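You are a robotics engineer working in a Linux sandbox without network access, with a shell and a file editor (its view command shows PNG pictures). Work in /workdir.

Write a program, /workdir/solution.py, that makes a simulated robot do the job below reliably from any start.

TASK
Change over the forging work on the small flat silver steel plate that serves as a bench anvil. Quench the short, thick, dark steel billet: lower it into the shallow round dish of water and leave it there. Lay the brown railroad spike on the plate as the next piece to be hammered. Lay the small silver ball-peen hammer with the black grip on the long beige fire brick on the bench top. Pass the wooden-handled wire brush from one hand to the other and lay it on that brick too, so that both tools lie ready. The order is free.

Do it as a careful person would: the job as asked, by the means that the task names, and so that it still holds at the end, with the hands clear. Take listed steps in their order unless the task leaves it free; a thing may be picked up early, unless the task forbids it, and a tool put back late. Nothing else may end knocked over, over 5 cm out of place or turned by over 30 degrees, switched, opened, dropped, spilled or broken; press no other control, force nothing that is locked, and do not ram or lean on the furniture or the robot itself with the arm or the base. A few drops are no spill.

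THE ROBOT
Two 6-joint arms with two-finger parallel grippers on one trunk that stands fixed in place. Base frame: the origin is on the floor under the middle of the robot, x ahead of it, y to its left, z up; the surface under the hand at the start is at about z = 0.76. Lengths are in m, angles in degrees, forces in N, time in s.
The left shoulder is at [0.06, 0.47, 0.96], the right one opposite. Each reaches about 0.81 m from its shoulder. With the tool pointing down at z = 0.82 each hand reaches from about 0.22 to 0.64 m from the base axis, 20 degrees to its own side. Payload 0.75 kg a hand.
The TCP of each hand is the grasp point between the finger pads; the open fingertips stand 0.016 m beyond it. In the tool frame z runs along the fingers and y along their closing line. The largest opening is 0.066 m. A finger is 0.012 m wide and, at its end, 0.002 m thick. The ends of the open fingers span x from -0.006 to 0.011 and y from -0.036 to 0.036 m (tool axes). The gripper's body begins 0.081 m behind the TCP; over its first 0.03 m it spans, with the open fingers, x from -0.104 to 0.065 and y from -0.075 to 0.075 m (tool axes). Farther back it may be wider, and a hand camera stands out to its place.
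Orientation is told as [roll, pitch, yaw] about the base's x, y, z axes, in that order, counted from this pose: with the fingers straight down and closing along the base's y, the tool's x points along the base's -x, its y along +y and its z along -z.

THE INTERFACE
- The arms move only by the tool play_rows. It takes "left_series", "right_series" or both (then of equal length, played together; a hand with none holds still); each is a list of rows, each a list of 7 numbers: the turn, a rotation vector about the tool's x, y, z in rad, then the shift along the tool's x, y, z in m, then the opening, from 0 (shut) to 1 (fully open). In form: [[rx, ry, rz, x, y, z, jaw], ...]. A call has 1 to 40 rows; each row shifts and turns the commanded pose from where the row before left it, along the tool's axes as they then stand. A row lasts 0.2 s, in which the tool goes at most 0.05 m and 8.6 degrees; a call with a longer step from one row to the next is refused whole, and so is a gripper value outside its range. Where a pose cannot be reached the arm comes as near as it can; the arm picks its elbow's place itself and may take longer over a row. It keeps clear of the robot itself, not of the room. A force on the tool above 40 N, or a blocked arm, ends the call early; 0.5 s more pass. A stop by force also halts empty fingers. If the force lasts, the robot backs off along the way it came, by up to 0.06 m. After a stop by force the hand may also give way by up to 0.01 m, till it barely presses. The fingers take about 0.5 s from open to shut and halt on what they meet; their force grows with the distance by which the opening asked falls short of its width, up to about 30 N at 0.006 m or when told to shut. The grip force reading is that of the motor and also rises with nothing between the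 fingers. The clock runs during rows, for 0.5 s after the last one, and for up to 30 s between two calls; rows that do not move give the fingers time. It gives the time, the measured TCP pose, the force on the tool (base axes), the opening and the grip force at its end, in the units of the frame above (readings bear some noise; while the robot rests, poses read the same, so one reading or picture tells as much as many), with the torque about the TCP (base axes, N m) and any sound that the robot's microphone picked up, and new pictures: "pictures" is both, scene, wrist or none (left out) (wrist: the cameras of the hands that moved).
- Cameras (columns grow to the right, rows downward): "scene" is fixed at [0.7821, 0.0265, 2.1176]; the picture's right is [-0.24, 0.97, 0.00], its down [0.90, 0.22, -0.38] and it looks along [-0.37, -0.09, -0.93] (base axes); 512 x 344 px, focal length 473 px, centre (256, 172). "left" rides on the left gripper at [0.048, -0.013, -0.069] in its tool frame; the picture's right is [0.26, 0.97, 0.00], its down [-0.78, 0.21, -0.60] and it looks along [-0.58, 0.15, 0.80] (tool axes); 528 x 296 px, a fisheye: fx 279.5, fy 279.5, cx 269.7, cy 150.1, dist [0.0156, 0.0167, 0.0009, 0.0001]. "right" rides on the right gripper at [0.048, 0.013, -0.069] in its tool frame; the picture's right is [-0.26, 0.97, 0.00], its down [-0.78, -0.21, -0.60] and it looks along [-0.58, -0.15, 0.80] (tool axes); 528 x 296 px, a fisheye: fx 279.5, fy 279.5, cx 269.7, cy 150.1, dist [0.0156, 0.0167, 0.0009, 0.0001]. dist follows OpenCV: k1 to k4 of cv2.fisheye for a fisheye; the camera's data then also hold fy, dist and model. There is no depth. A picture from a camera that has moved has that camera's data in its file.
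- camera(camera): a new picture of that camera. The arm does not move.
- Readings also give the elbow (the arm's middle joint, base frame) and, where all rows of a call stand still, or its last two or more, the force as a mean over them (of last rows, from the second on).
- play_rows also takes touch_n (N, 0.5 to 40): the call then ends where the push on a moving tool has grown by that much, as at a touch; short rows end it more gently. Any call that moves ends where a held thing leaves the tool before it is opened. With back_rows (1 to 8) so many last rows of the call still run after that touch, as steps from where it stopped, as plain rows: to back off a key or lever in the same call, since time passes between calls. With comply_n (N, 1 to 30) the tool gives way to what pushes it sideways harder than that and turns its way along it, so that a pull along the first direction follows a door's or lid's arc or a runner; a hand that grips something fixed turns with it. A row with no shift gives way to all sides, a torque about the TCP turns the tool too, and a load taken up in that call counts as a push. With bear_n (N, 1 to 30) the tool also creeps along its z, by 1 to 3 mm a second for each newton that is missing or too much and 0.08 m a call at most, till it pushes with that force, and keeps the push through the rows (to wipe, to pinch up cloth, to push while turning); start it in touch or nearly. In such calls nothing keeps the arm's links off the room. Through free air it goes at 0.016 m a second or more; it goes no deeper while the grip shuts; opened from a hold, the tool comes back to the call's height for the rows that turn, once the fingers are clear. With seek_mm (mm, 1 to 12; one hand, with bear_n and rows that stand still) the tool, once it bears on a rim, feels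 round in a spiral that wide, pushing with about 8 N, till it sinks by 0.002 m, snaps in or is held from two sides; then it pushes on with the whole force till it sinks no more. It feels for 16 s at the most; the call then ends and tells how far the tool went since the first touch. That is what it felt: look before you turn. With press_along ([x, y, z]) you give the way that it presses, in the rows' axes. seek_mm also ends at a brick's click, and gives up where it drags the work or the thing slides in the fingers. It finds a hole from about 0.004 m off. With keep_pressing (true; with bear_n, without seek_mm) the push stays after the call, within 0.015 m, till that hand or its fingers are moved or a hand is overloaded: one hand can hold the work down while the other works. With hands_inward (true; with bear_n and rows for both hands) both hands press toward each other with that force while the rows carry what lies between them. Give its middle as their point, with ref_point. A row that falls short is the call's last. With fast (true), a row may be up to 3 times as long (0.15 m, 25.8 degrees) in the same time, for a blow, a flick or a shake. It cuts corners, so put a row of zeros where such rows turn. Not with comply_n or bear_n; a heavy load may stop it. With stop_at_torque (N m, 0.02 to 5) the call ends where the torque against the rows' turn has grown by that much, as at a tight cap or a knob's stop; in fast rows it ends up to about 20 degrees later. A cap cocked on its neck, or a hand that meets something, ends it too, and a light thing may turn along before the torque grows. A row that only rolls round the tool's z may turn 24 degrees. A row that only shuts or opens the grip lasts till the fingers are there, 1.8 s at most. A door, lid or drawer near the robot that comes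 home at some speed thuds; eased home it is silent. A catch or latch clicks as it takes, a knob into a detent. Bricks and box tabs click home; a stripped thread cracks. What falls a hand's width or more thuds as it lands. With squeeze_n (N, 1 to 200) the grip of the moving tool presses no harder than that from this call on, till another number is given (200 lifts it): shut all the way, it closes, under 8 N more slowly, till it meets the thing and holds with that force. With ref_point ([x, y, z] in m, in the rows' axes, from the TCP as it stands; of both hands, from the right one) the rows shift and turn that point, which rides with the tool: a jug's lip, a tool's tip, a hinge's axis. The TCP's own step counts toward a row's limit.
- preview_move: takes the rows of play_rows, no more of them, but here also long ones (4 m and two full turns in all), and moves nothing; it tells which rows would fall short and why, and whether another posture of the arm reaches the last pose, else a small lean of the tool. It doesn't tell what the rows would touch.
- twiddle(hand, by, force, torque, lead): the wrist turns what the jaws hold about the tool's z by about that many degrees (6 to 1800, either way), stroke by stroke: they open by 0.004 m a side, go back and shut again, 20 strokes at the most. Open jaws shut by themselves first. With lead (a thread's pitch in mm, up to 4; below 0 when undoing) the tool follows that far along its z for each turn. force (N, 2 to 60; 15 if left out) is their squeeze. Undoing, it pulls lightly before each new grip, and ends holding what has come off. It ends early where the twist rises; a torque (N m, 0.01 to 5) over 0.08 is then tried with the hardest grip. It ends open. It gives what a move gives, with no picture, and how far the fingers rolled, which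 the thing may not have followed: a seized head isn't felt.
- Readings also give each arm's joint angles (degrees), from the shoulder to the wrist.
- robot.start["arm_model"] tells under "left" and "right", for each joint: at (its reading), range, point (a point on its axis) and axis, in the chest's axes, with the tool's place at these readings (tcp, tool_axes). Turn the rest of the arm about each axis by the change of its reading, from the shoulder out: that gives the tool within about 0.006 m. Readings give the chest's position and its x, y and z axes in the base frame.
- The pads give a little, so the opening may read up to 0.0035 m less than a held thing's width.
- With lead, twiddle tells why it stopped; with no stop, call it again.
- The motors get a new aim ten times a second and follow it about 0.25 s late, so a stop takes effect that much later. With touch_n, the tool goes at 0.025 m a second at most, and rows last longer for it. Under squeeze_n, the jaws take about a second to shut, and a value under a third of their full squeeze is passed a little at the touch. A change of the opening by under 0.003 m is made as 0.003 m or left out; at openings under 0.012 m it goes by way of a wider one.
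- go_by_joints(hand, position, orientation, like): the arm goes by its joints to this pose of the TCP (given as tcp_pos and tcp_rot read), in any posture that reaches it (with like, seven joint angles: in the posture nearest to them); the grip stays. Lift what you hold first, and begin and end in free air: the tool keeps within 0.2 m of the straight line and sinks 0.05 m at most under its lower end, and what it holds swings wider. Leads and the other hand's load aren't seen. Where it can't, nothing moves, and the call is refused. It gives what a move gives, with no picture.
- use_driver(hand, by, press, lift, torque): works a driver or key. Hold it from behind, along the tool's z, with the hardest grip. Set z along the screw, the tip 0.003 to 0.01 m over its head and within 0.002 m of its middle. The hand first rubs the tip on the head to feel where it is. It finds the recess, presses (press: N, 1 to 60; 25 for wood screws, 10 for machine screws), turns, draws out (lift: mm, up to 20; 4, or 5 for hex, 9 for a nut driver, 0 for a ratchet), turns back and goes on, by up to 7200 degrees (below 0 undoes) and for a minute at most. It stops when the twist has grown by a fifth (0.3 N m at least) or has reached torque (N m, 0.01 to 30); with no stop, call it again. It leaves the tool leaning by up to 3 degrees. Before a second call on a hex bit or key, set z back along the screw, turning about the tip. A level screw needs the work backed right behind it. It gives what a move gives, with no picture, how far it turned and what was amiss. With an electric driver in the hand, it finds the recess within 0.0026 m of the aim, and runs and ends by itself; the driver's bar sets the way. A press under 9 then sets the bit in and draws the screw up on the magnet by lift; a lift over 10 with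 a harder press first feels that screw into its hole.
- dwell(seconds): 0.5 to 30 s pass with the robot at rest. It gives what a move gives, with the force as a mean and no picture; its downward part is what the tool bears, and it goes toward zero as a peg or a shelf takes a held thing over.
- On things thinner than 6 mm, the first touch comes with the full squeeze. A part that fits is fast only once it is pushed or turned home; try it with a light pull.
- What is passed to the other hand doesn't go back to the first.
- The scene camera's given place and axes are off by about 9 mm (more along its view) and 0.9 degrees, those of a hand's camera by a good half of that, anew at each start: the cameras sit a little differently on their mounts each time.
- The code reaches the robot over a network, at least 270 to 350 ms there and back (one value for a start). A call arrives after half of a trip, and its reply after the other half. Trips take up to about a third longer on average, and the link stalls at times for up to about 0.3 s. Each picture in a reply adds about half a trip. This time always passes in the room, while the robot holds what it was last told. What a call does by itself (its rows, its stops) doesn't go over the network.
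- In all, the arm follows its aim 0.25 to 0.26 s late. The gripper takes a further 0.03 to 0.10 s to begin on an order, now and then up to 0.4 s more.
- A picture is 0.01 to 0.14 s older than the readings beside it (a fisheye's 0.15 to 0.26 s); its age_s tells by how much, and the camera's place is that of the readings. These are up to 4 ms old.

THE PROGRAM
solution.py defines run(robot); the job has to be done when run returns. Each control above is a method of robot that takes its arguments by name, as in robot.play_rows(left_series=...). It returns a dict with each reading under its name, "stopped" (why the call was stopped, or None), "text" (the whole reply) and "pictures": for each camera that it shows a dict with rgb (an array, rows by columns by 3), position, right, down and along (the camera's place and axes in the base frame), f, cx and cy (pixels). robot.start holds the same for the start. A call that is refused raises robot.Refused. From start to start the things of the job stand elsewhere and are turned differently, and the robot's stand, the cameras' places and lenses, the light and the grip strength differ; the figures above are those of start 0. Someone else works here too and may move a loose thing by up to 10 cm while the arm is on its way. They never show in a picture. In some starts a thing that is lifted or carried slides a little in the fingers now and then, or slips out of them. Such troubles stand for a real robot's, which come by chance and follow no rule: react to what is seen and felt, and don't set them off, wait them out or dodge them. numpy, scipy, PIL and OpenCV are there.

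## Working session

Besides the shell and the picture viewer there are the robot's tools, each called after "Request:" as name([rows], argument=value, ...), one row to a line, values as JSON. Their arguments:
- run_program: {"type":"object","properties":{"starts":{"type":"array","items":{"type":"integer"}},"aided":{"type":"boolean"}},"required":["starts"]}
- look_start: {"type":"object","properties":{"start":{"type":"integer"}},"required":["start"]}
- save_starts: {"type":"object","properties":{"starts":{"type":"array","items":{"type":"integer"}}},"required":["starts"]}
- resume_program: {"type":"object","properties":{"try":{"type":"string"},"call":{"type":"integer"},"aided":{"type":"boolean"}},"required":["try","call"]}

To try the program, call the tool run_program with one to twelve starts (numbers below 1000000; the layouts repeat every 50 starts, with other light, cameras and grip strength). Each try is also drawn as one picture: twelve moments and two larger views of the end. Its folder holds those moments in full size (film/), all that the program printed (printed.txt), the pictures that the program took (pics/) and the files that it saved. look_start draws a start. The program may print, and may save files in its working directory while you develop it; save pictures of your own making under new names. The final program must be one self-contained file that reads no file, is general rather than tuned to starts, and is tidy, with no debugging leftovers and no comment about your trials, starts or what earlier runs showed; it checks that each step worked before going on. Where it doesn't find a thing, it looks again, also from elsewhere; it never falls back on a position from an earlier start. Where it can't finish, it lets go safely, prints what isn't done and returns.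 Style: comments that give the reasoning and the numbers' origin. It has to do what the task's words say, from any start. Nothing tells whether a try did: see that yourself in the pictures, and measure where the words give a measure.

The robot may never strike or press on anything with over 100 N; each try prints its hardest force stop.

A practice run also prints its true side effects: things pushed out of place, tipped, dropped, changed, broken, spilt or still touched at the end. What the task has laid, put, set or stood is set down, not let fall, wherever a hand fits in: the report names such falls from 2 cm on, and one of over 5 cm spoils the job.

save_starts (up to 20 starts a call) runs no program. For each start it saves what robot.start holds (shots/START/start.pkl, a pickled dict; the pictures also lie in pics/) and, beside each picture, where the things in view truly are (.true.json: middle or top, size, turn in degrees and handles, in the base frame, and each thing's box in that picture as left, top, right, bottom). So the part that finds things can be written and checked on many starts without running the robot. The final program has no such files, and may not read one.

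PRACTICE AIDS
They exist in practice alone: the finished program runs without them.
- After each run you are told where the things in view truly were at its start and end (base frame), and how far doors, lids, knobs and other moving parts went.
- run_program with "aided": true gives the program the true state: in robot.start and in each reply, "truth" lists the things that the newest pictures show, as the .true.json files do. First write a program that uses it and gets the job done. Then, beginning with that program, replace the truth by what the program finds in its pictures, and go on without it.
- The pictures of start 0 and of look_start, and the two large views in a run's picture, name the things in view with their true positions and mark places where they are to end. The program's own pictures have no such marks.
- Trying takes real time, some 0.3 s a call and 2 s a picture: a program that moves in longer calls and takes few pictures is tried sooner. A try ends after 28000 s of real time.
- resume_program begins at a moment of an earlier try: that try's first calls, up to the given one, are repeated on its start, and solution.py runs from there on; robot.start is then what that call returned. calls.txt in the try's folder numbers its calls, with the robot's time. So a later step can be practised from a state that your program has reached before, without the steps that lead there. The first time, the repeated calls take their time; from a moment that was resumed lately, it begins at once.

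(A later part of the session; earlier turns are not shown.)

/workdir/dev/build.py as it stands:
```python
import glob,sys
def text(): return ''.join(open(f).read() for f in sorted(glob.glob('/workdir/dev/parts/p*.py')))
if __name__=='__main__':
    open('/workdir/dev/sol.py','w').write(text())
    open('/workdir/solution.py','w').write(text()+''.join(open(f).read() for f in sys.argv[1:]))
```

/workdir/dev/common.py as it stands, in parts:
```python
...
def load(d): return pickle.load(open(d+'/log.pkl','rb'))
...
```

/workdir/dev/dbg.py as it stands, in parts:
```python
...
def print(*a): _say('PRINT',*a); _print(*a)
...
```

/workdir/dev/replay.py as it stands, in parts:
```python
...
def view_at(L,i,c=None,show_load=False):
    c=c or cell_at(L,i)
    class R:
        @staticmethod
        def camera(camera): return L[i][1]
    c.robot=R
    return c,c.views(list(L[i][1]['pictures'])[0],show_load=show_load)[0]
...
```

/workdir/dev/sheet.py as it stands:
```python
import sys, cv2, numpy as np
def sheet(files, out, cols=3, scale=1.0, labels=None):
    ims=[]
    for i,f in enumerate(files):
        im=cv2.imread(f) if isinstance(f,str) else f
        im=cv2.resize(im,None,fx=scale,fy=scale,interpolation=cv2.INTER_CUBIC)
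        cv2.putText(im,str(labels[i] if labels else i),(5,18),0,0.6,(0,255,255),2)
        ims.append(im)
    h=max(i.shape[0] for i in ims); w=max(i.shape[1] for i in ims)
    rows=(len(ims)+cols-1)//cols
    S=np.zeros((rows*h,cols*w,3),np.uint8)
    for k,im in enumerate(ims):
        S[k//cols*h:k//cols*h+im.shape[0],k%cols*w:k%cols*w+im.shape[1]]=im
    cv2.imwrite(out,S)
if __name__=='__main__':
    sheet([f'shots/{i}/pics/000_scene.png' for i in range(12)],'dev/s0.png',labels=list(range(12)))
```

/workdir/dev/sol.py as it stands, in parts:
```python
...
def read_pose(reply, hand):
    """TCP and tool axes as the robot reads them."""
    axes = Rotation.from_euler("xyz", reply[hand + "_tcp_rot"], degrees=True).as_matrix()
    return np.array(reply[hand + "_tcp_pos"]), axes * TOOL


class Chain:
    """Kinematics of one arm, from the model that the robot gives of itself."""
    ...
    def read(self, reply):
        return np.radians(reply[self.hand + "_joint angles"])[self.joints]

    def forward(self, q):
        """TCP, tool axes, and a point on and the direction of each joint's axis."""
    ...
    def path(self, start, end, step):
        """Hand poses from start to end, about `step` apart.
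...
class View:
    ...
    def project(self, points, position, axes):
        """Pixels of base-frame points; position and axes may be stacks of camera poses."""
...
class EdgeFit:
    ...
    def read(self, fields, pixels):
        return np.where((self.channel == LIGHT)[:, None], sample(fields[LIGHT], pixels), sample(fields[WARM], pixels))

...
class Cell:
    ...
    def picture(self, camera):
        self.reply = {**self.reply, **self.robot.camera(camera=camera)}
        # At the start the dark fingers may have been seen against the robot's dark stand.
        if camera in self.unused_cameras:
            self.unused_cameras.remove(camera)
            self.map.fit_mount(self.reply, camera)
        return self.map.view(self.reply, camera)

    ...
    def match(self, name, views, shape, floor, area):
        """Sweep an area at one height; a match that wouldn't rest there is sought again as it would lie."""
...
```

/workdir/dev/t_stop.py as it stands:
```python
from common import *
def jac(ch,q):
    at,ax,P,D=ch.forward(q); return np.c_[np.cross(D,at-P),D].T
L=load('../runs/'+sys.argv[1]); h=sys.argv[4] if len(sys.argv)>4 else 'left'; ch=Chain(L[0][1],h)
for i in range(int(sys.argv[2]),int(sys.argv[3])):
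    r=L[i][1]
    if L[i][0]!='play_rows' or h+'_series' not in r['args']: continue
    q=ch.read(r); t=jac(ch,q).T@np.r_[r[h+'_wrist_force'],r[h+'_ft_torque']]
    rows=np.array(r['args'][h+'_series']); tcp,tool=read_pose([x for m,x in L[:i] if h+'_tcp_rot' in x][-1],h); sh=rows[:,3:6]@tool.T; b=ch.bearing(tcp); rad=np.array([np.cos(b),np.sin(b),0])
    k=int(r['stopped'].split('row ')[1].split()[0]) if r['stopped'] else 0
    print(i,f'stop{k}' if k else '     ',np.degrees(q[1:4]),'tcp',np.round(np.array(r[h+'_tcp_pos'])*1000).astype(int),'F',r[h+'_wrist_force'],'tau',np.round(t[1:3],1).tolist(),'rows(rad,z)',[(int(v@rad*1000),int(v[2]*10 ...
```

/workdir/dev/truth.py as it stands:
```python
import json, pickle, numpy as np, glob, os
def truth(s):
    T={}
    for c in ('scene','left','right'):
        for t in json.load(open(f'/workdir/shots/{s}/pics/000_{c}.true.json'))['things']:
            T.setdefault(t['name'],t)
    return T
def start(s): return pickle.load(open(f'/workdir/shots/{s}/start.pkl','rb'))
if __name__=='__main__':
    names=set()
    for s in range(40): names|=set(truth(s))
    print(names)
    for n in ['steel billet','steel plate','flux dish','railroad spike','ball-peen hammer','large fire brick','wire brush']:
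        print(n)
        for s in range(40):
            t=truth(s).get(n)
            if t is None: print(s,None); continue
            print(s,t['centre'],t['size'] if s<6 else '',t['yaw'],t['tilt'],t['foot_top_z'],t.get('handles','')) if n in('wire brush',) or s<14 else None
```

```bash
cd /workdir/dev && cat > t_sat.py <<'E'
from common import *
import re,os
rows=[]
for d in sorted(glob.glob('../runs/01[23]_*'))+[f'../runs/{a}' for a in sys.argv[1:]]:
    L=load(d); tr=open(d+'/trace.txt').read().split('\n')
    for k,l in enumerate(tr):
        m=re.match(r'\s*(\d+) t\d+ > grasp (\w+) (\w+)',l)
        if not m: continue
        i,h,n=int(m[1]),m[2],m[3]; ch=Chain(L[0][1],h)
        # first call with shut jaws that lifts
        for j in range(i+1,min(i+9,len(L))):
            r=L[j][1]
            if L[j][0]=='play_rows' and h+'_series' in r['args']:
                R=np.array(r['args'][h+'_series'])
                if R[0,6]==0 and np.abs(R[:,3:6]).sum()>0.01: break
        else: continue
        q0=ch.read(L[j-1][1]); at,ax,P,D=ch.forward(q0); rad=lambda p:np.linalg.norm((p-ch.shoulder)[:2])
        tcp,tool=read_pose(L[j-1][1],h); dz=(R[:,3:6]@tool.T)[:,2].sum()
        q=ch.read(r); a2,_,P2,D2=ch.forward(q); t=np.c_[np.cross(D2,a2-P2),D2]@np.r_[r[h+'_wrist_force'],r[h+'_ft_torque']]
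        ns=sum(1 for m_,x in L[j:j+8] if x.get('stopped') and '40 N' in x['stopped'])
        Ma=9.81*(.56*rad(P[2])+.75*(rad(P[2])+rad(P[4]))/2+.9*(.55*rad(P[4])+.45*rad(at)))
        rows.append((n,Ma,f"{os.path.basename(d):13s} {h[0]} q {np.degrees(q0[1:3])} re {rad(P[2]):.3f} rw {rad(P[4]):.3f} rt {rad(at):.3f} Ma {Ma:.1f} cmd {dz*1000:.0f} got {(a2[2]-at[2])*1000:.0f} dq2 {np.degrees(q[1]-q0[1]):.1f} tau {t[1]:.1f} stops {ns}"))
for n,M,s in sorted(rows):
    if M>7.6 or n=='billet': print(n,s)
E
python3 t_sat.py
```

```text
billet 012_start23   l q [ 25.  117.6] re 0.181 rw 0.363 rt 0.416 Ma 6.4 cmd 62 got 42 dq2 -6.6 tau 6.2 stops 0
billet 013_start87   l q [33.9 99.6] re 0.217 rw 0.434 rt 0.489 Ma 7.6 cmd 62 got 31 dq2 -4.4 tau 7.0 stops 0
billet 012_start15   r q [38.  95.9] re 0.232 rw 0.448 rt 0.536 Ma 8.1 cmd 56 got 29 dq2 -4.2 tau 4.7 stops 0
billet 013_start50   r q [38.1 95.6] re 0.232 rw 0.449 rt 0.534 Ma 8.1 cmd 56 got 27 dq2 -3.6 tau 7.0 stops 0
billet 013_start75   l q [38.5 89. ] re 0.233 rw 0.471 rt 0.497 Ma 8.1 cmd 61 got 30 dq2 -3.6 tau 6.7 stops 0
billet 012_start4    l q [42.2 81.2] re 0.246 rw 0.496 rt 0.537 Ma 8.6 cmd 55 got 24 dq2 -2.7 tau 6.8 stops 0
billet 012_start23   r q [43.7 83.8] re 0.250 rw 0.488 rt 0.569 Ma 8.7 cmd 23 got -0 dq2 -0.3 tau 2.8 stops 0
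billet 013_start53   l q [44.1 75.9] re 0.252 rw 0.511 rt 0.537 Ma 8.8 cmd 55 got 17 dq2 -1.6 tau 7.4 stops 0
billet 012_start9    l q [44.7 75.5] re 0.253 rw 0.513 rt 0.540 Ma 8.8 cmd 53 got 26 dq2 -2.4 tau 7.1 stops 0
billet 012_start12   l q [44.7 75.2] re 0.253 rw 0.513 rt 0.541 Ma 8.9 cmd 52 got 23 dq2 -1.2 tau 7.2 stops 0
billet 013_start56   l q [45.3 73.5] re 0.255 rw 0.518 rt 0.539 Ma 8.9 cmd 55 got 20 dq2 -2.2 tau 7.3 stops 0
billet 012_start35   l q [46.1 72.5] re 0.257 rw 0.521 rt 0.534 Ma 8.9 cmd 54 got 18 dq2 -1.5 tau 7.2 stops 0
billet 013_start71   l q [46.7 72.9] re 0.259 rw 0.520 rt 0.579 Ma 9.1 cmd 54 got 16 dq2 -1.7 tau 7.6 stops 0
billet 013_start60   l q [47.3 72.5] re 0.261 rw 0.521 rt 0.574 Ma 9.1 cmd 53 got 18 dq2 -2.2 tau 7.7 stops 0
billet 013_start87   r q [49.2 66.1] re 0.266 rw 0.537 rt 0.565 Ma 9.3 cmd 43 got 6 dq2 -0.7 tau 6.3 stops 0
billet 013_start70   l q [50.6 62.5] re 0.270 rw 0.546 rt 0.577 Ma 9.4 cmd 55 got 18 dq2 -1.4 tau 6.7 stops 0
billet 012_start5    l q [51.  62.1] re 0.271 rw 0.547 rt 0.575 Ma 9.4 cmd 55 got 17 dq2 -1.2 tau 6.9 stops 0
billet 012_start1    l q [52.2 60. ] re 0.274 rw 0.551 rt 0.576 Ma 9.5 cmd 55 got 18 dq2 -1.5 tau 7.3 stops 0
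billet 012_start7    l q [52.3 59.9] re 0.274 rw 0.552 rt 0.577 Ma 9.5 cmd 54 got 15 dq2 -1.3 tau 6.8 stops 0
billet 013_start52   l q [51.4 67.2] re 0.272 rw 0.535 rt 0.625 Ma 9.5 cmd 61 got 20 dq2 -2.7 tau 7.5 stops 6
billet 013_start52   l q [51.7 64.7] re 0.272 rw 0.541 rt 0.617 Ma 9.6 cmd 55 got 12 dq2 -1.3 tau 7.8 stops 7
billet 013_start52   l q [51.6 66.4] re 0.272 rw 0.537 rt 0.628 Ma 9.6 cmd 63 got 19 dq2 -2.5 tau 8.0 stops 6
billet 013_start52   l q [51.9 66.3] re 0.273 rw 0.537 rt 0.628 Ma 9.6 cmd 61 got 26 dq2 -3.2 tau 7.9 stops 6
billet 013_start52   l q [52. 66.] re 0.273 rw 0.538 rt 0.629 Ma 9.6 cmd 62 got 17 dq2 -2.4 tau 8.2 stops 6
billet 013_start52   l q [52.  65.3] re 0.273 rw 0.540 rt 0.632 Ma 9.6 cmd 65 got 24 dq2 -2.7 tau 8.8 stops 6
billet 013_start52   l q [52.4 65.1] re 0.274 rw 0.540 rt 0.631 Ma 9.6 cmd 62 got 24 dq2 -3.0 tau 8.2 stops 6
billet 013_start75   l q [53.  62.3] re 0.275 rw 0.547 rt 0.616 Ma 9.6 cmd 54 got 16 dq2 -1.5 tau 7.2 stops 6
billet 013_start67   l q [53.4 61.2] re 0.276 rw 0.549 rt 0.617 Ma 9.7 cmd 54 got 15 dq2 -1.8 tau 8.2 stops 0
billet 012_start2    l q [54.  59.9] re 0.278 rw 0.552 rt 0.618 Ma 9.7 cmd 60 got 20 dq2 -2.5 tau 8.6 stops 2
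billet 012_start2    l q [54.9 56.3] re 0.280 rw 0.559 rt 0.616 Ma 9.8 cmd 53 got 11 dq2 -0.3 tau 7.8 stops 3
billet 013_start80   l q [58.7 53.8] re 0.287 rw 0.564 rt 0.651 Ma 10.0 cmd 115 got 5 dq2 -1.1 tau -0.1 stops 6
billet 013_start66   l q [59.5 51.8] re 0.289 rw 0.568 rt 0.656 Ma 10.1 cmd 61 got 6 dq2 -0.9 tau 10.1 stops 7
brush 012_start4    l q [37.1 95.4] re 0.229 rw 0.450 rt 0.540 Ma 8.1 cmd 111 got 83 dq2 -9.6 tau 5.2 stops 0
brush 013_start56   l q [50.7 68.3] re 0.270 rw 0.532 rt 0.426 Ma 8.7 cmd 109 got 89 dq2 -7.4 tau 4.0 stops 0
spike 012_start23   r q [35.2 95.4] re 0.222 rw 0.449 rt 0.483 Ma 7.8 cmd 30 got 4 dq2 -0.7 tau 5.2 stops 0
spike 013_start53   l q [35.8 94.4] re 0.224 rw 0.453 rt 0.482 Ma 7.8 cmd 29 got 6 dq2 -0.9 tau 3.4 stops 0
spike 012_start15   r q [36.7 92.3] re 0.227 rw 0.460 rt 0.498 Ma 8.0 cmd 31 got 6 dq2 -0.9 tau 3.2 stops 0
spike 013_start87   r q [39.  87.5] re 0.235 rw 0.476 rt 0.480 Ma 8.1 cmd 128 got 98 dq2 -9.0 tau 4.9 stops 0
spike 012_start2    r q [38.9 87.8] re 0.235 rw 0.475 rt 0.504 Ma 8.2 cmd 31 got 6 dq2 -0.9 tau 3.1 stops 0
spike 013_start52   r q [39.  87.6] re 0.235 rw 0.476 rt 0.504 Ma 8.2 cmd 30 got 5 dq2 -0.7 tau 4.3 stops 0
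spike 012_start12   l q [39.7 86.9] re 0.237 rw 0.478 rt 0.507 Ma 8.3 cmd 28 got 4 dq2 -0.1 tau 6.2 stops 0
spike 012_start9    l q [39.8 86.7] re 0.238 rw 0.479 rt 0.511 Ma 8.3 cmd 31 got 3 dq2 -0.3 tau 6.1 stops 0
spike 012_start1    l q [40.1 86.1] re 0.239 rw 0.481 rt 0.508 Ma 8.3 cmd 29 got 2 dq2 -0.3 tau 5.9 stops 0
spike 013_start70   l q [41.9 83.4] re 0.245 rw 0.489 rt 0.552 Ma 8.6 cmd 30 got 2 dq2 -0.5 tau 2.8 stops 0
spike 013_start60   l q [42.8 83.2] re 0.248 rw 0.490 rt 0.550 Ma 8.6 cmd 29 got 2 dq2 -0.5 tau 5.0 stops 0
spike 012_start35   l q [45.2 76. ] re 0.255 rw 0.511 rt 0.522 Ma 8.8 cmd 29 got 3 dq2 -0.3 tau 6.6 stops 0
spike 012_start7    l q [45.7 74.7] re 0.256 rw 0.515 rt 0.548 Ma 8.9 cmd 30 got 1 dq2 -0.2 tau 4.7 stops 0
spike 013_start71   l q [47.6 73.1] re 0.262 rw 0.520 rt 0.587 Ma 9.2 cmd 29 got -0 dq2 -0.3 tau 4.1 stops 0
spike 012_start4    l q [54.2 57.7] re 0.278 rw 0.557 rt 0.577 Ma 9.6 cmd 28 got 2 dq2 -0.2 tau 5.6 stops 0
```

```bash
cd /workdir/dev && cat ed.py; cat t_plan.py; for d in ../runs/013_*; do echo == $d; grep -h "still \|PRINT\|stand_off" $d/trace.txt | grep -v "held up" | cut -c1-170 | head -12; done
```

```text
def sub(p,a,b,n=1):
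    p='/workdir/dev/'+p; s=open(p).read(); assert s.count(a)>=1,(p,a); assert n!=1 or s.count(a)==1,(p,a,s.count(a)); open(p,'w').write(s.replace(a,b))
def cut(p,a,b,new):
    p='/workdir/dev/'+p; s=open(p).read(); i=s.index(a); j=s.index(b,i) if b else len(s); open(p,'w').write(s[:i]+new+s[j:])
P1,P2,P3,P4,P5,P6,P7,P8=['parts/'+n+'.py' for n in 'p1_geometry p2_shapes p3_view p4_align p5_arm p6_cell p7_plan p8_job'.split()]
from common import *
class R: pass
def job(s):
    r=R(); r.start=start(s); j=Job(r); T=truth(s)
    for n in SHAPES: j.map.put(n,SHAPES[n][0],tpose(T,n),LEVEL)
    rep=dict(r.start)
    for a in j.cell.arms:
        q=np.zeros(7); q[a.chain.joints]=np.degrees(a.solve(a.rest_pose)); rep[a.hand+'_joint angles']=q
    j.cell.reply=rep
    return j
LEVEL=LEVEL
def f(P): return '['+' '.join(f'{v:.0f}' for v in np.r_[P[:3]*1000,np.degrees(P[3:])])+']'
if __name__=='__main__':
  for s in map(int,sys.argv[1:]) if sys.argv[1:] else range(40):
    j=job(s); line=f'{s:2d}'; t0=time.time()
    for n in GOALS:
        sh=SHAPES[n][0]; places=j.plan.goal_places(n,sh)
        c,a,g,room=j.plan.best_pass(j.left,j.right) if n=='brush' else j.plan.best_pick(n,j.cell.arms,places)
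        if c==np.inf: line+=f' | {n} INF'; continue
        line+=f' | {c:4.1f} {a.hand[0]} u{g[0]*1000:.0f} l{np.degrees(g[4]):.0f} r{room*1000:.0f}'
        if n=='brush': a=j.right; x,fc=max(PASS_GRIPS,key=lambda o:abs(o[0]-g[0])); g=grip_pose(sh,x,fc,PASS_LEAN)
        p=j.plan.best_place(a,Load(n,sh,g),j.map[n],places)[1]; rel=relative(j.map[GOALS[n]],p)
        line+=f' e{np.degrees(a.solve(compose(p,g))[2]):.0f} '+(f'v{rel[1]*1000:.0f} s{np.degrees(wrap(rel[3],np.pi)):.0f}' if GOALS[n]=='brick' else '')+f' t{np.degrees(np.abs(rel[4:]).max()):.0f}'
        j.map.put(n,sh,pose_at(*p[:2],BENCH_Z+FLOORS[GOALS[n]],p[3]),LEVEL)
    print(line,round(time.time()-t0),flush=True)
== ../runs/013_start50
== ../runs/013_start52
 78 t0   still brush (scene) True found 0.18 rival 0.18 share 1.00 [564 -348 824 159 0 0] [568 -351 824 157 -0 0]
114 t0   still brush (scene) True found 0.18 rival 0.18 share 1.00 [566 -353 824 159 0 0] [567 -350 824 157 0 0]
148 t0   still brush (scene) True found 0.18 rival 0.18 share 1.00 [566 -354 824 159 0 0] [567 -350 824 157 0 0]
182 t0   still brush (scene) True found 0.18 rival 0.18 share 1.00 [566 -354 824 160 0 0] [567 -350 824 157 0 0]
225 t0   still brush (scene) True found 0.18 rival 0.18 share 1.00 [566 -354 824 159 0 0] [568 -350 824 157 0 0]
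261 t0   still brush (scene) True found 0.17 rival 0.17 share 1.00 [566 -353 824 160 0 0] [568 -350 824 157 0 0]
289 t0   still brush (scene) True found 0.18 rival 0.18 share 1.00 [567 -353 824 160 0 0] [568 -350 824 157 0 0]
338 t0   still brush (scene) True found 0.18 rival 0.18 share 1.00 [567 -354 824 160 0 0] [568 -350 824 157 0 0]
360 t0   still brush (scene) True found 0.18 rival 0.18 share 1.00 [567 -354 824 160 0 0] [568 -350 824 157 -0 0]
360 t0 PRINT Not done: the billet isn't seen to lie on the dish.
== ../runs/013_start53
== ../runs/013_start56
== ../runs/013_start60
 47 t110 PRINT Trouble: the fingers don't get round the brush.
101 t0   still billet (left) False found 0.14 rival 0.27 share 0.82 [423 17 768 90 -0 0] [420 -97 768 38 -0 -0]
111 t0   still billet (left) False found 0.14 rival 0.27 share 0.74 [424 17 768 90 -0 0] [422 -99 768 38 -0 -0]
147 t0   still plate (left,scene) False found 0.01 rival 0.17 share 0.21 [423 17 760 -90 0 -0] [302 128 760 -37 -0 -0]
147 t0   stand_off left [0.4 0.  0.8] -> [540 160 809 -71 20 0]
153 t0   still plate (left,scene) False found 0.01 rival 0.18 share 0.20 [423 17 760 -89 0 -0] [321 104 760 -32 -0 -0]
== ../runs/013_start66
120 t0   still billet (left) False found 0.17 rival 0.21 share 1.00 [323 -56 760 -119 0 -0] [346 9 760 156 0 0]
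122 t0   still billet (left) False found 0.15 rival 0.23 share 1.00 [345 7 760 -25 0 0] [266 -86 760 -113 -0 0]
122 t0 PRINT Trouble: the billet isn't where it was.
126 t0   still billet (left) False found 0.20 rival 0.21 share 1.00 [323 -56 760 60 -0 -0] [345 10 760 -25 0 -0]
128 t0   still billet (left) False found 0.21 rival 0.28 share 1.00 [345 9 760 -27 0 0] [267 -72 760 -115 -0 0]
128 t0 PRINT Trouble: the billet isn't where it was.
132 t0   still billet (left) False found 0.19 rival 0.20 share 1.00 [323 -56 760 60 -0 -0] [335 -95 760 -22 0 -0]
134 t0   still billet (left) False found 0.15 rival 0.21 share 1.00 [345 8 760 -25 0 0] [271 -75 760 -110 -0 0]
134 t0 PRINT Trouble: the billet isn't where it was.
138 t0   still billet (left) False found 0.17 rival 0.19 share 1.00 [323 -56 760 60 0 -0] [288 -110 760 58 0 -0]
138 t0 PRINT Trouble: the billet isn't where it was.
142 t0   still billet (left) False found 0.20 rival 0.21 share 1.00 [323 -56 760 60 0 -0] [334 -94 760 -20 0 -0]
== ../runs/013_start67
 43 t0   still brush (left) False found 0.28 rival 0.64 share 0.95 [267 183 760 84 0 0] [277 125 760 86 0 0]
 47 t0   still brush (left) False found 0.31 rival 0.58 share 1.00 [267 183 760 84 0 0] [276 115 760 86 0 0]
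 96 t0   still billet (left) True found 0.20 rival 0.17 share 0.85 [421 -32 768 90 -0 0] [446 -148 768 7 -0 -0]
114 t0   still brick (scene) True found 0.20 rival 0.20 share 1.00 [514 -314 760 9 0 -0] [514 -314 760 9 0 -0]
137 t0   still brick (scene) True found 0.20 rival 0.20 share 1.00 [514 -314 760 9 0 -0] [514 -314 760 9 0 -0]
== ../runs/013_start70
 86 t0   still billet (left) False found 0.18 rival 0.22 share 0.80 [414 20 768 -90 0 -0] [424 -100 768 -150 0 -0]
126 t0   still plate (left,scene) False found 0.07 rival 0.16 share 0.23 [414 20 760 -90 0 -0] [294 136 760 -37 0 -0]
126 t0   stand_off left [0.4 0.  0.8] -> [375 240 810 -74 20 -0]
133 t0   still plate (left,scene) False found 0.10 rival 0.15 share 0.29 [414 20 760 -90 0 -0] [298 122 760 -35 0 -0]
== ../runs/013_start71
== ../runs/013_start75
 88 t0   still billet (left) True found 0.20 rival 0.20 share 0.83 [419 -32 768 -90 0 -0] [415 -32 768 -88 0 -0]
== ../runs/013_start80
 43 t0   still brush (left) False found 0.00 rival 0.36 share 0.84 [267 155 760 88 -0 0] [294 202 760 91 -0 0]
 47 t0   still brush (left) False found 0.02 rival 0.50 share 0.92 [267 155 760 88 -0 0] [296 202 760 91 -0 0]
 86 t0   still brush (scene) False found 0.18 rival 0.23 share 1.00 [502 -250 824 -52 0 0] [513 -208 824 128 -0 0]
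106 t0   still brush (scene) False found 0.06 rival 0.22 share 0.99 [575 -339 824 130 0 0] [547 -255 824 -55 -0 0]
116 t0   still billet (left) False found 0.09 rival 0.25 share 0.68 [419 -78 768 90 -0 0] [398 -164 768 82 -0 0]
126 t0   still billet (left) False found 0.06 rival 0.25 share 0.71 [419 -78 768 90 -0 0] [398 -164 768 82 -0 0]
158 t0   still brush (scene) False found 0.19 rival 0.23 share 1.00 [505 -250 824 -52 0 -0] [512 -206 824 128 -0 0]
182 t0   still brush (scene) False found 0.19 rival 0.23 share 1.00 [506 -254 824 -51 -0 -0] [511 -206 824 129 0 0]
== ../runs/013_start87
```

```bash
cd /workdir/dev && cut -c1-190 ../runs/013_start80/trace.txt | grep -v "STOP" | sed -n 28,100p; echo; cut -c1-190 ../runs/013_start60/trace.txt | sed -n 24,45p; python3 t_stop.py 013_start60 38 50
```

```text
 43 t0   still brush (left) False found 0.00 rival 0.36 share 0.84 [267 155 760 88 -0 0] [294 202 760 91 -0 0]
 43 t0   best_pass left right -> (4.95,left,[100 0 37 180 35 0],0.009)
 47 t0   still brush (left) False found 0.02 rival 0.50 share 0.92 [267 155 760 88 -0 0] [296 202 760 91 -0 0]
 47 t0   search brush (left) True shape0 [297 203 760 90 0 0] last 0.52
 47 t0   best_pass left right -> (5.12,left,[100 0 37 180 35 0],0.009)
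 53 t0 > grasp left brush [100 0 37 180 35 0]
 55 t124 > hand_over left right
 56 t127     held left brush [295 203 760 90 -0 -0] true [0.286, 0.209, 0.855] 90.0 2 [0.832, 0.877] w 0.0294
 57 t128     held left brush [286 208 834 90 1 2] true [0.295, 0.206, 0.866] 90.0 0 [0.845, 0.886] w 0.0294
 58 t134     held left brush [296 205 845 90 0 0] true [0.335, -0.135, 0.875] 89.0 1 [0.854, 0.896] w 0.0294
 59 t136     held left brush [335 -137 851 90 0 -1] true [0.338, -0.139, 0.841] 89.0 1 [0.82, 0.861] w 0.0294
 60 t137     held left brush [337 -141 817 90 0 -1] true [0.331, -0.138, 0.83] 90.0 0 [0.809, 0.85] w 0.0294
 61 t141     held left brush [331 -140 806 90 -0 -0] true [0.331, -0.138, 0.828] 90.0 0 [0.808, 0.848] w 0.0294
 62 t0     held left brush [331 -139 805 90 0 -0] true [0.331, -0.138, 0.828] 90.0 0 [0.807, 0.848] w 0.0294
 63 t0     held left brush [331 -139 805 90 0 -0] true [0.331, -0.138, 0.828] 90.0 0 [0.807, 0.848] w 0.0294
 63 t0   check_load [99 0 37 180 35 0] [93 1 37 -179 36 1]
 64 t146     held left brush [329 -135 804 89 1 0] true [0.33, -0.137, 0.826] 90.0 0 [0.806, 0.847] w 0.0294
 65 t147     held left brush [328 -135 804 89 1 0] true [0.33, -0.137, 0.826] 90.0 0 [0.805, 0.847] w 0.0294
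 66 t149     held left brush [328 -135 803 89 1 0] true [0.33, -0.137, 0.826] 90.0 0 [0.805, 0.847] w 0.0294
 67 t151     held left brush [328 -134 802 89 1 0] true [0.33, -0.137, 0.825] 90.0 0 [0.804, 0.846] w 0.0294
 68 t153     held left brush [328 -134 802 89 1 0] true [0.33, -0.137, 0.825] 90.0 1 [0.804, 0.846] w 0.0294
 69 t154     held left brush [328 -134 802 89 1 0] true [0.33, -0.137, 0.824] 90.0 1 [0.803, 0.846] w 0.0294
 70 t156     held right brush [328 -134 801 89 1 0] true [0.33, -0.137, 0.824] 90.0 1 [0.803, 0.846] w 0.0283
 71 t159     held right brush [327 -133 800 89 1 0] true [0.329, -0.138, 0.823] 90.0 1 [0.802, 0.845] w 0.0283
 72 t163     held right brush [327 -134 799 89 1 0] true [0.329, -0.139, 0.823] 90.0 1 [0.802, 0.843] w 0.0283
 72 t163 > deliver right
 73 t166     held right brush [327 -135 799 89 1 0] true [0.325, -0.143, 0.876] 90.0 3 [0.852, 0.901] w 0.0283
 74 t167     held right brush [322 -141 852 89 -1 2] true [0.329, -0.135, 0.893] 90.0 1 [0.872, 0.914] w 0.0283
 75 t174     held right brush [327 -132 869 89 1 1] true [0.501, -0.25, 0.908] -51.0 3 [0.882, 0.933] w 0.0283
 76 t0     held right brush [499 -245 884 -52 -1 2] true [0.501, -0.25, 0.908] -51.0 3 [0.882, 0.933] w 0.0285
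 77 t0     held right brush [499 -245 884 -52 -1 2] true [0.501, -0.25, 0.908] -51.0 3 [0.882, 0.933] w 0.0285
 77 t0 > set_down right [498 -251 824 -52 -0 -0] brick
 78 t177     held right brush [499 -245 884 -52 -1 2] true [0.502, -0.249, 0.885] -52.0 3 [0.859, 0.911] w 0.0285
 79 t179     held right brush [501 -243 861 -53 -1 2] true [0.5, -0.255, 0.868] -52.0 1 [0.845, 0.892] w 0.0285
 80 t181     held right brush [498 -250 845 -52 -0 -0] true [0.502, -0.255, 0.844] -51.0 1 [0.824, 0.864] w 0.0285
 81 t182     held right brush [500 -250 821 -52 0 0] true [0.504, -0.255, 0.844] -51.0 0 [0.824, 0.864] w 0.0285
 82 t184     held right brush [502 -250 820 -52 1 1] true [0.504, -0.255, 0.844] -51.0 0 [0.824, 0.864] w 0.0285
 82 t184   land 0.861 -> -0.00357
 85 t193 > survey
 86 t0   still brush (scene) False found 0.18 rival 0.23 share 1.00 [502 -250 824 -52 0 0] [513 -208 824 128 -0 0]
 86 t0   search brush (scene) False last 0.23
 86 t0 > look_for brush [502 -250 824 -52 0 0]
 88 t0   search brush (right) False last 0.16
 88 t0 > look_for brush (0.33,0.36)
 91 t0   search brush (left) False last 0.02
 91 t0 > look_for brush (0.56,0.36)
 93 t0   search brush (left) False last 0.07
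 93 t0 > look_for brush (0.33,0.12)
 95 t0   search brush (left) False last 0.09
 95 t0 > look_for brush (0.56,0.12)
 97 t0   search brush (left) False last 0.01
 97 t0 > look_for brush (0.33,-0.12)
100 t0   search brush (right) False last 0.27
100 t0 > look_for brush (0.56,-0.12)
102 t0   search brush (right) True shape0 [505 -253 824 -53 0 0] last 0.17
102 t0 > look_for brush [503 -253 824 -51 -0 -0]
104 t0   search brush (right) True shape0 [575 -339 824 130 0 0] last 0.19
105 t242 > survey
106 t0   still brush (scene) False found 0.06 rival 0.22 share 0.99 [575 -339 824 130 0 0] [547 -255 824 -55 -0 0]
106 t0   search brush (scene) False last 0.23
106 t0 > look_for brush [575 -339 824 130 0 0]
108 t0   search brush (right) True shape0 [503 -249 824 -53 0 0] last 0.23
108 t0 > transfer billet
108 t0   best_pick billet (left,right) <72> -> (6.01,left,[7 0 22 180 35 0],0.009)
116 t0   still billet (left) False found 0.09 rival 0.25 share 0.68 [419 -78 768 90 -0 0] [398 -164 768 82 -0 0]
116 t0   best_pick billet (left,right) <72> -> (5.68,left,[7 0 22 180 35 0],0.009)
126 t0   still billet (left) False found 0.06 rival 0.25 share 0.71 [419 -78 768 90 -0 0] [398 -164 768 82 -0 0]
126 t0 > grasp left billet [7 0 22 180 35 0]
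129 t288 > deliver left
130 t290     held left billet [419 -78 768 90 -0 0] true [0.409, -0.065, 0.784] -90.0 6 [0.769, 0.799] w 0.0277
131 t293     held left billet [406 -62 773 89 5 4] true [0.406, -0.06, 0.781] -90.0 5 [0.768, 0.794] w 0.0277
132 t296     held left billet [403 -57 770 90 6 5] true [0.417, -0.07, 0.854] -89.0 4 [0.84, 0.868] w 0.0277
133 t297     held left billet [415 -68 842 90 3 2] true [0.421, -0.079, 0.876] -90.0 5 [0.861, 0.892] w 0.0277

 27 t65   land 0.843 -> 0.00354
 30 t75 > survey
 31 t0 > transfer brush
 31 t0   best_pass left right -> (9.84,left,[5 0 37 0 35 0],0.009)
 43 t0 > grasp left brush [5 0 37 0 35 0]
 47 t110 PRINT Trouble: the fingers don't get round the brush.
 50 t117 > survey
 51 t0 > transfer brush
 51 t0   best_pass left right -> (10.5,left,[5 0 37 0 35 0],0.009)
 58 t0 > grasp left brush [5 0 37 0 35 0]
 63 t140 > hand_over left right
 64 t142     held left brush [261 59 760 -92 -0 -0] true [0.25, 0.07, 0.802] -90.0 1 [0.779, 0.825] w 0.0294
 65 t143     held left brush [257 66 783 -91 -2 -1] true [0.253, 0.063, 0.819] -90.0 1 [0.796, 0.843] w 0.0294
 66 t146     held left brush [260 58 800 -92 0 0] true [0.352, 0.02, 0.859] -89.0 3 [0.833, 0.886] w 0.0294
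 67 t147     held left brush [359 15 841 -91 2 1] true [0.355, 0.017, 0.844] -89.0 3 [0.816, 0.872] w 0.0294
 68 t149     held left brush [362 12 825 -91 2 2] true [0.354, 0.022, 0.825] -88.0 1 [0.802, 0.848] w 0.0294
 69 t153     held left brush [360 17 806 -90 0 -0] true [0.353, 0.023, 0.824] -88.0 1 [0.801, 0.846] w 0.0294
 70 t0     held left brush [361 19 805 -90 0 -0] true [0.353, 0.023, 0.824] -88.0 1 [0.801, 0.846] w 0.0294
 71 t0     held left brush [361 19 805 -90 0 -0] true [0.353, 0.023, 0.823] -88.0 1 [0.801, 0.846] w 0.0294
 71 t0   check_load [6 0 36 0 35 0] [6 4 36 -1 33 0]
 72 t157     held left brush [358 18 805 -89 2 -0] true [0.353, 0.024, 0.823] -88.0 1 [0.8, 0.845] w 0.0294
 73 t159     held left brush [357 18 804 -89 2 -0] true [0.353, 0.024, 0.822] -88.0 1 [0.8, 0.845] w 0.0294
38       [11.7 97.1 -2.1] tcp [273 127 945] F [8.5, -15.6, -0.9] tau [-0.3, -5.4] rows(rad,z) [(-2, -2), (-3, -1), (-4, -1), (-6, -1), (-7, -1)] 15
40       [ 18.7 118.2  54.2] tcp [256  57 841] F [1.7, -3.9, 4.6] tau [-2.4, -2.8] rows(rad,z) [(7, -21), (6, -20), (4, -19), (3, -18), (1, -17)] 9
41       [ 20.6 118.6  59.4] tcp [256  57 828] F [1.8, -2.9, 5.0] tau [-2.5, -2.6] rows(rad,z) [(0, -7), (0, -7), (0, 0), (0, 0)] 4
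42       [ 21.7 118.6  58.9] tcp [255  61 819] F [1.7, -1.7, 5.0] tau [-2.4, -2.1] rows(rad,z) [(-3, -8), (0, 0), (0, 0)] 3
44       [ 26.3 118.9  70.6] tcp [254  62 789] F [-0.7, 0.4, 5.2] tau [-2.3, -1.1] rows(rad,z) [(0, -5), (0, -5), (0, -5), (0, -5), (0, -5)] 7
45       [ 26.3 119.   70.4] tcp [254  62 788] F [4.2, -5.3, -1.2] tau [-0.5, -2.4] rows(rad,z) [(0, 3), (0, 0), (0, 0)] 3
46       [ 26.3 119.4  69.5] tcp [252  66 786] F [6.4, -9.2, -6.5] tau [1.1, -2.9] rows(rad,z) [(0, 3), (0, 0), (0, 0)] 3
47       [ 26.2 119.5  69.7] tcp [252  66 786] F [2.7, -6.3, -9.1] tau [2.8, -0.5] rows(rad,z) [(3, 6), (0, 0), (0, 0)] 3
48       [ 26.2 119.5  69.7] tcp [253  66 787] F [1.4, -5.8, -9.0] tau [2.9, -0.1] rows(rad,z) [(0, 0), (0, 0), (0, 0)] 3
49       [ 17.1 118.9  48.8] tcp [252  66 846] F [-2.4, 1.5, -9.3] tau [4.1, 3.5] rows(rad,z) [(0, 10), (0, 10), (0, 10), (0, 10), (0, 10)] 8
```

```bash
cd /workdir/dev && cat > t_a.py <<'E'
from replay import *
ims=[]
for d,i in (('80',88),('80',104)):
    L=load('../runs/013_start'+d); c,v=view_at(L,i); ims.append(cv2.resize(v.picture['rgb'][...,::-1],None,fx=1.4,fy=1.4))
for d,i in (('80',86),('52',78),('67',114),('66',124)):
    L=load('../runs/013_start'+d); c,v=view_at(L,i); p=v.project(c.map['brick'][None,:3]+[0,0,.08],v.position,v.axes)[0].astype(int)
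    im=np.pad(v.picture['rgb'][...,::-1],((80,80),(80,80),(0,0)))[p[1]+20:p[1]+140,p[0]+19:p[0]+141]; ims.append(cv2.resize(im,None,fx=3,fy=3,interpolation=cv2.INTER_CUBIC))
a=np.hstack(ims[:2]); b=np.hstack(ims[2:]); w=min(a.shape[1],b.shape[1]); cv2.imwrite('a.png',np.vstack([a[:,:w],b[:,:w]]))
E
python3 t_a.py
```

```text
(no output)
```

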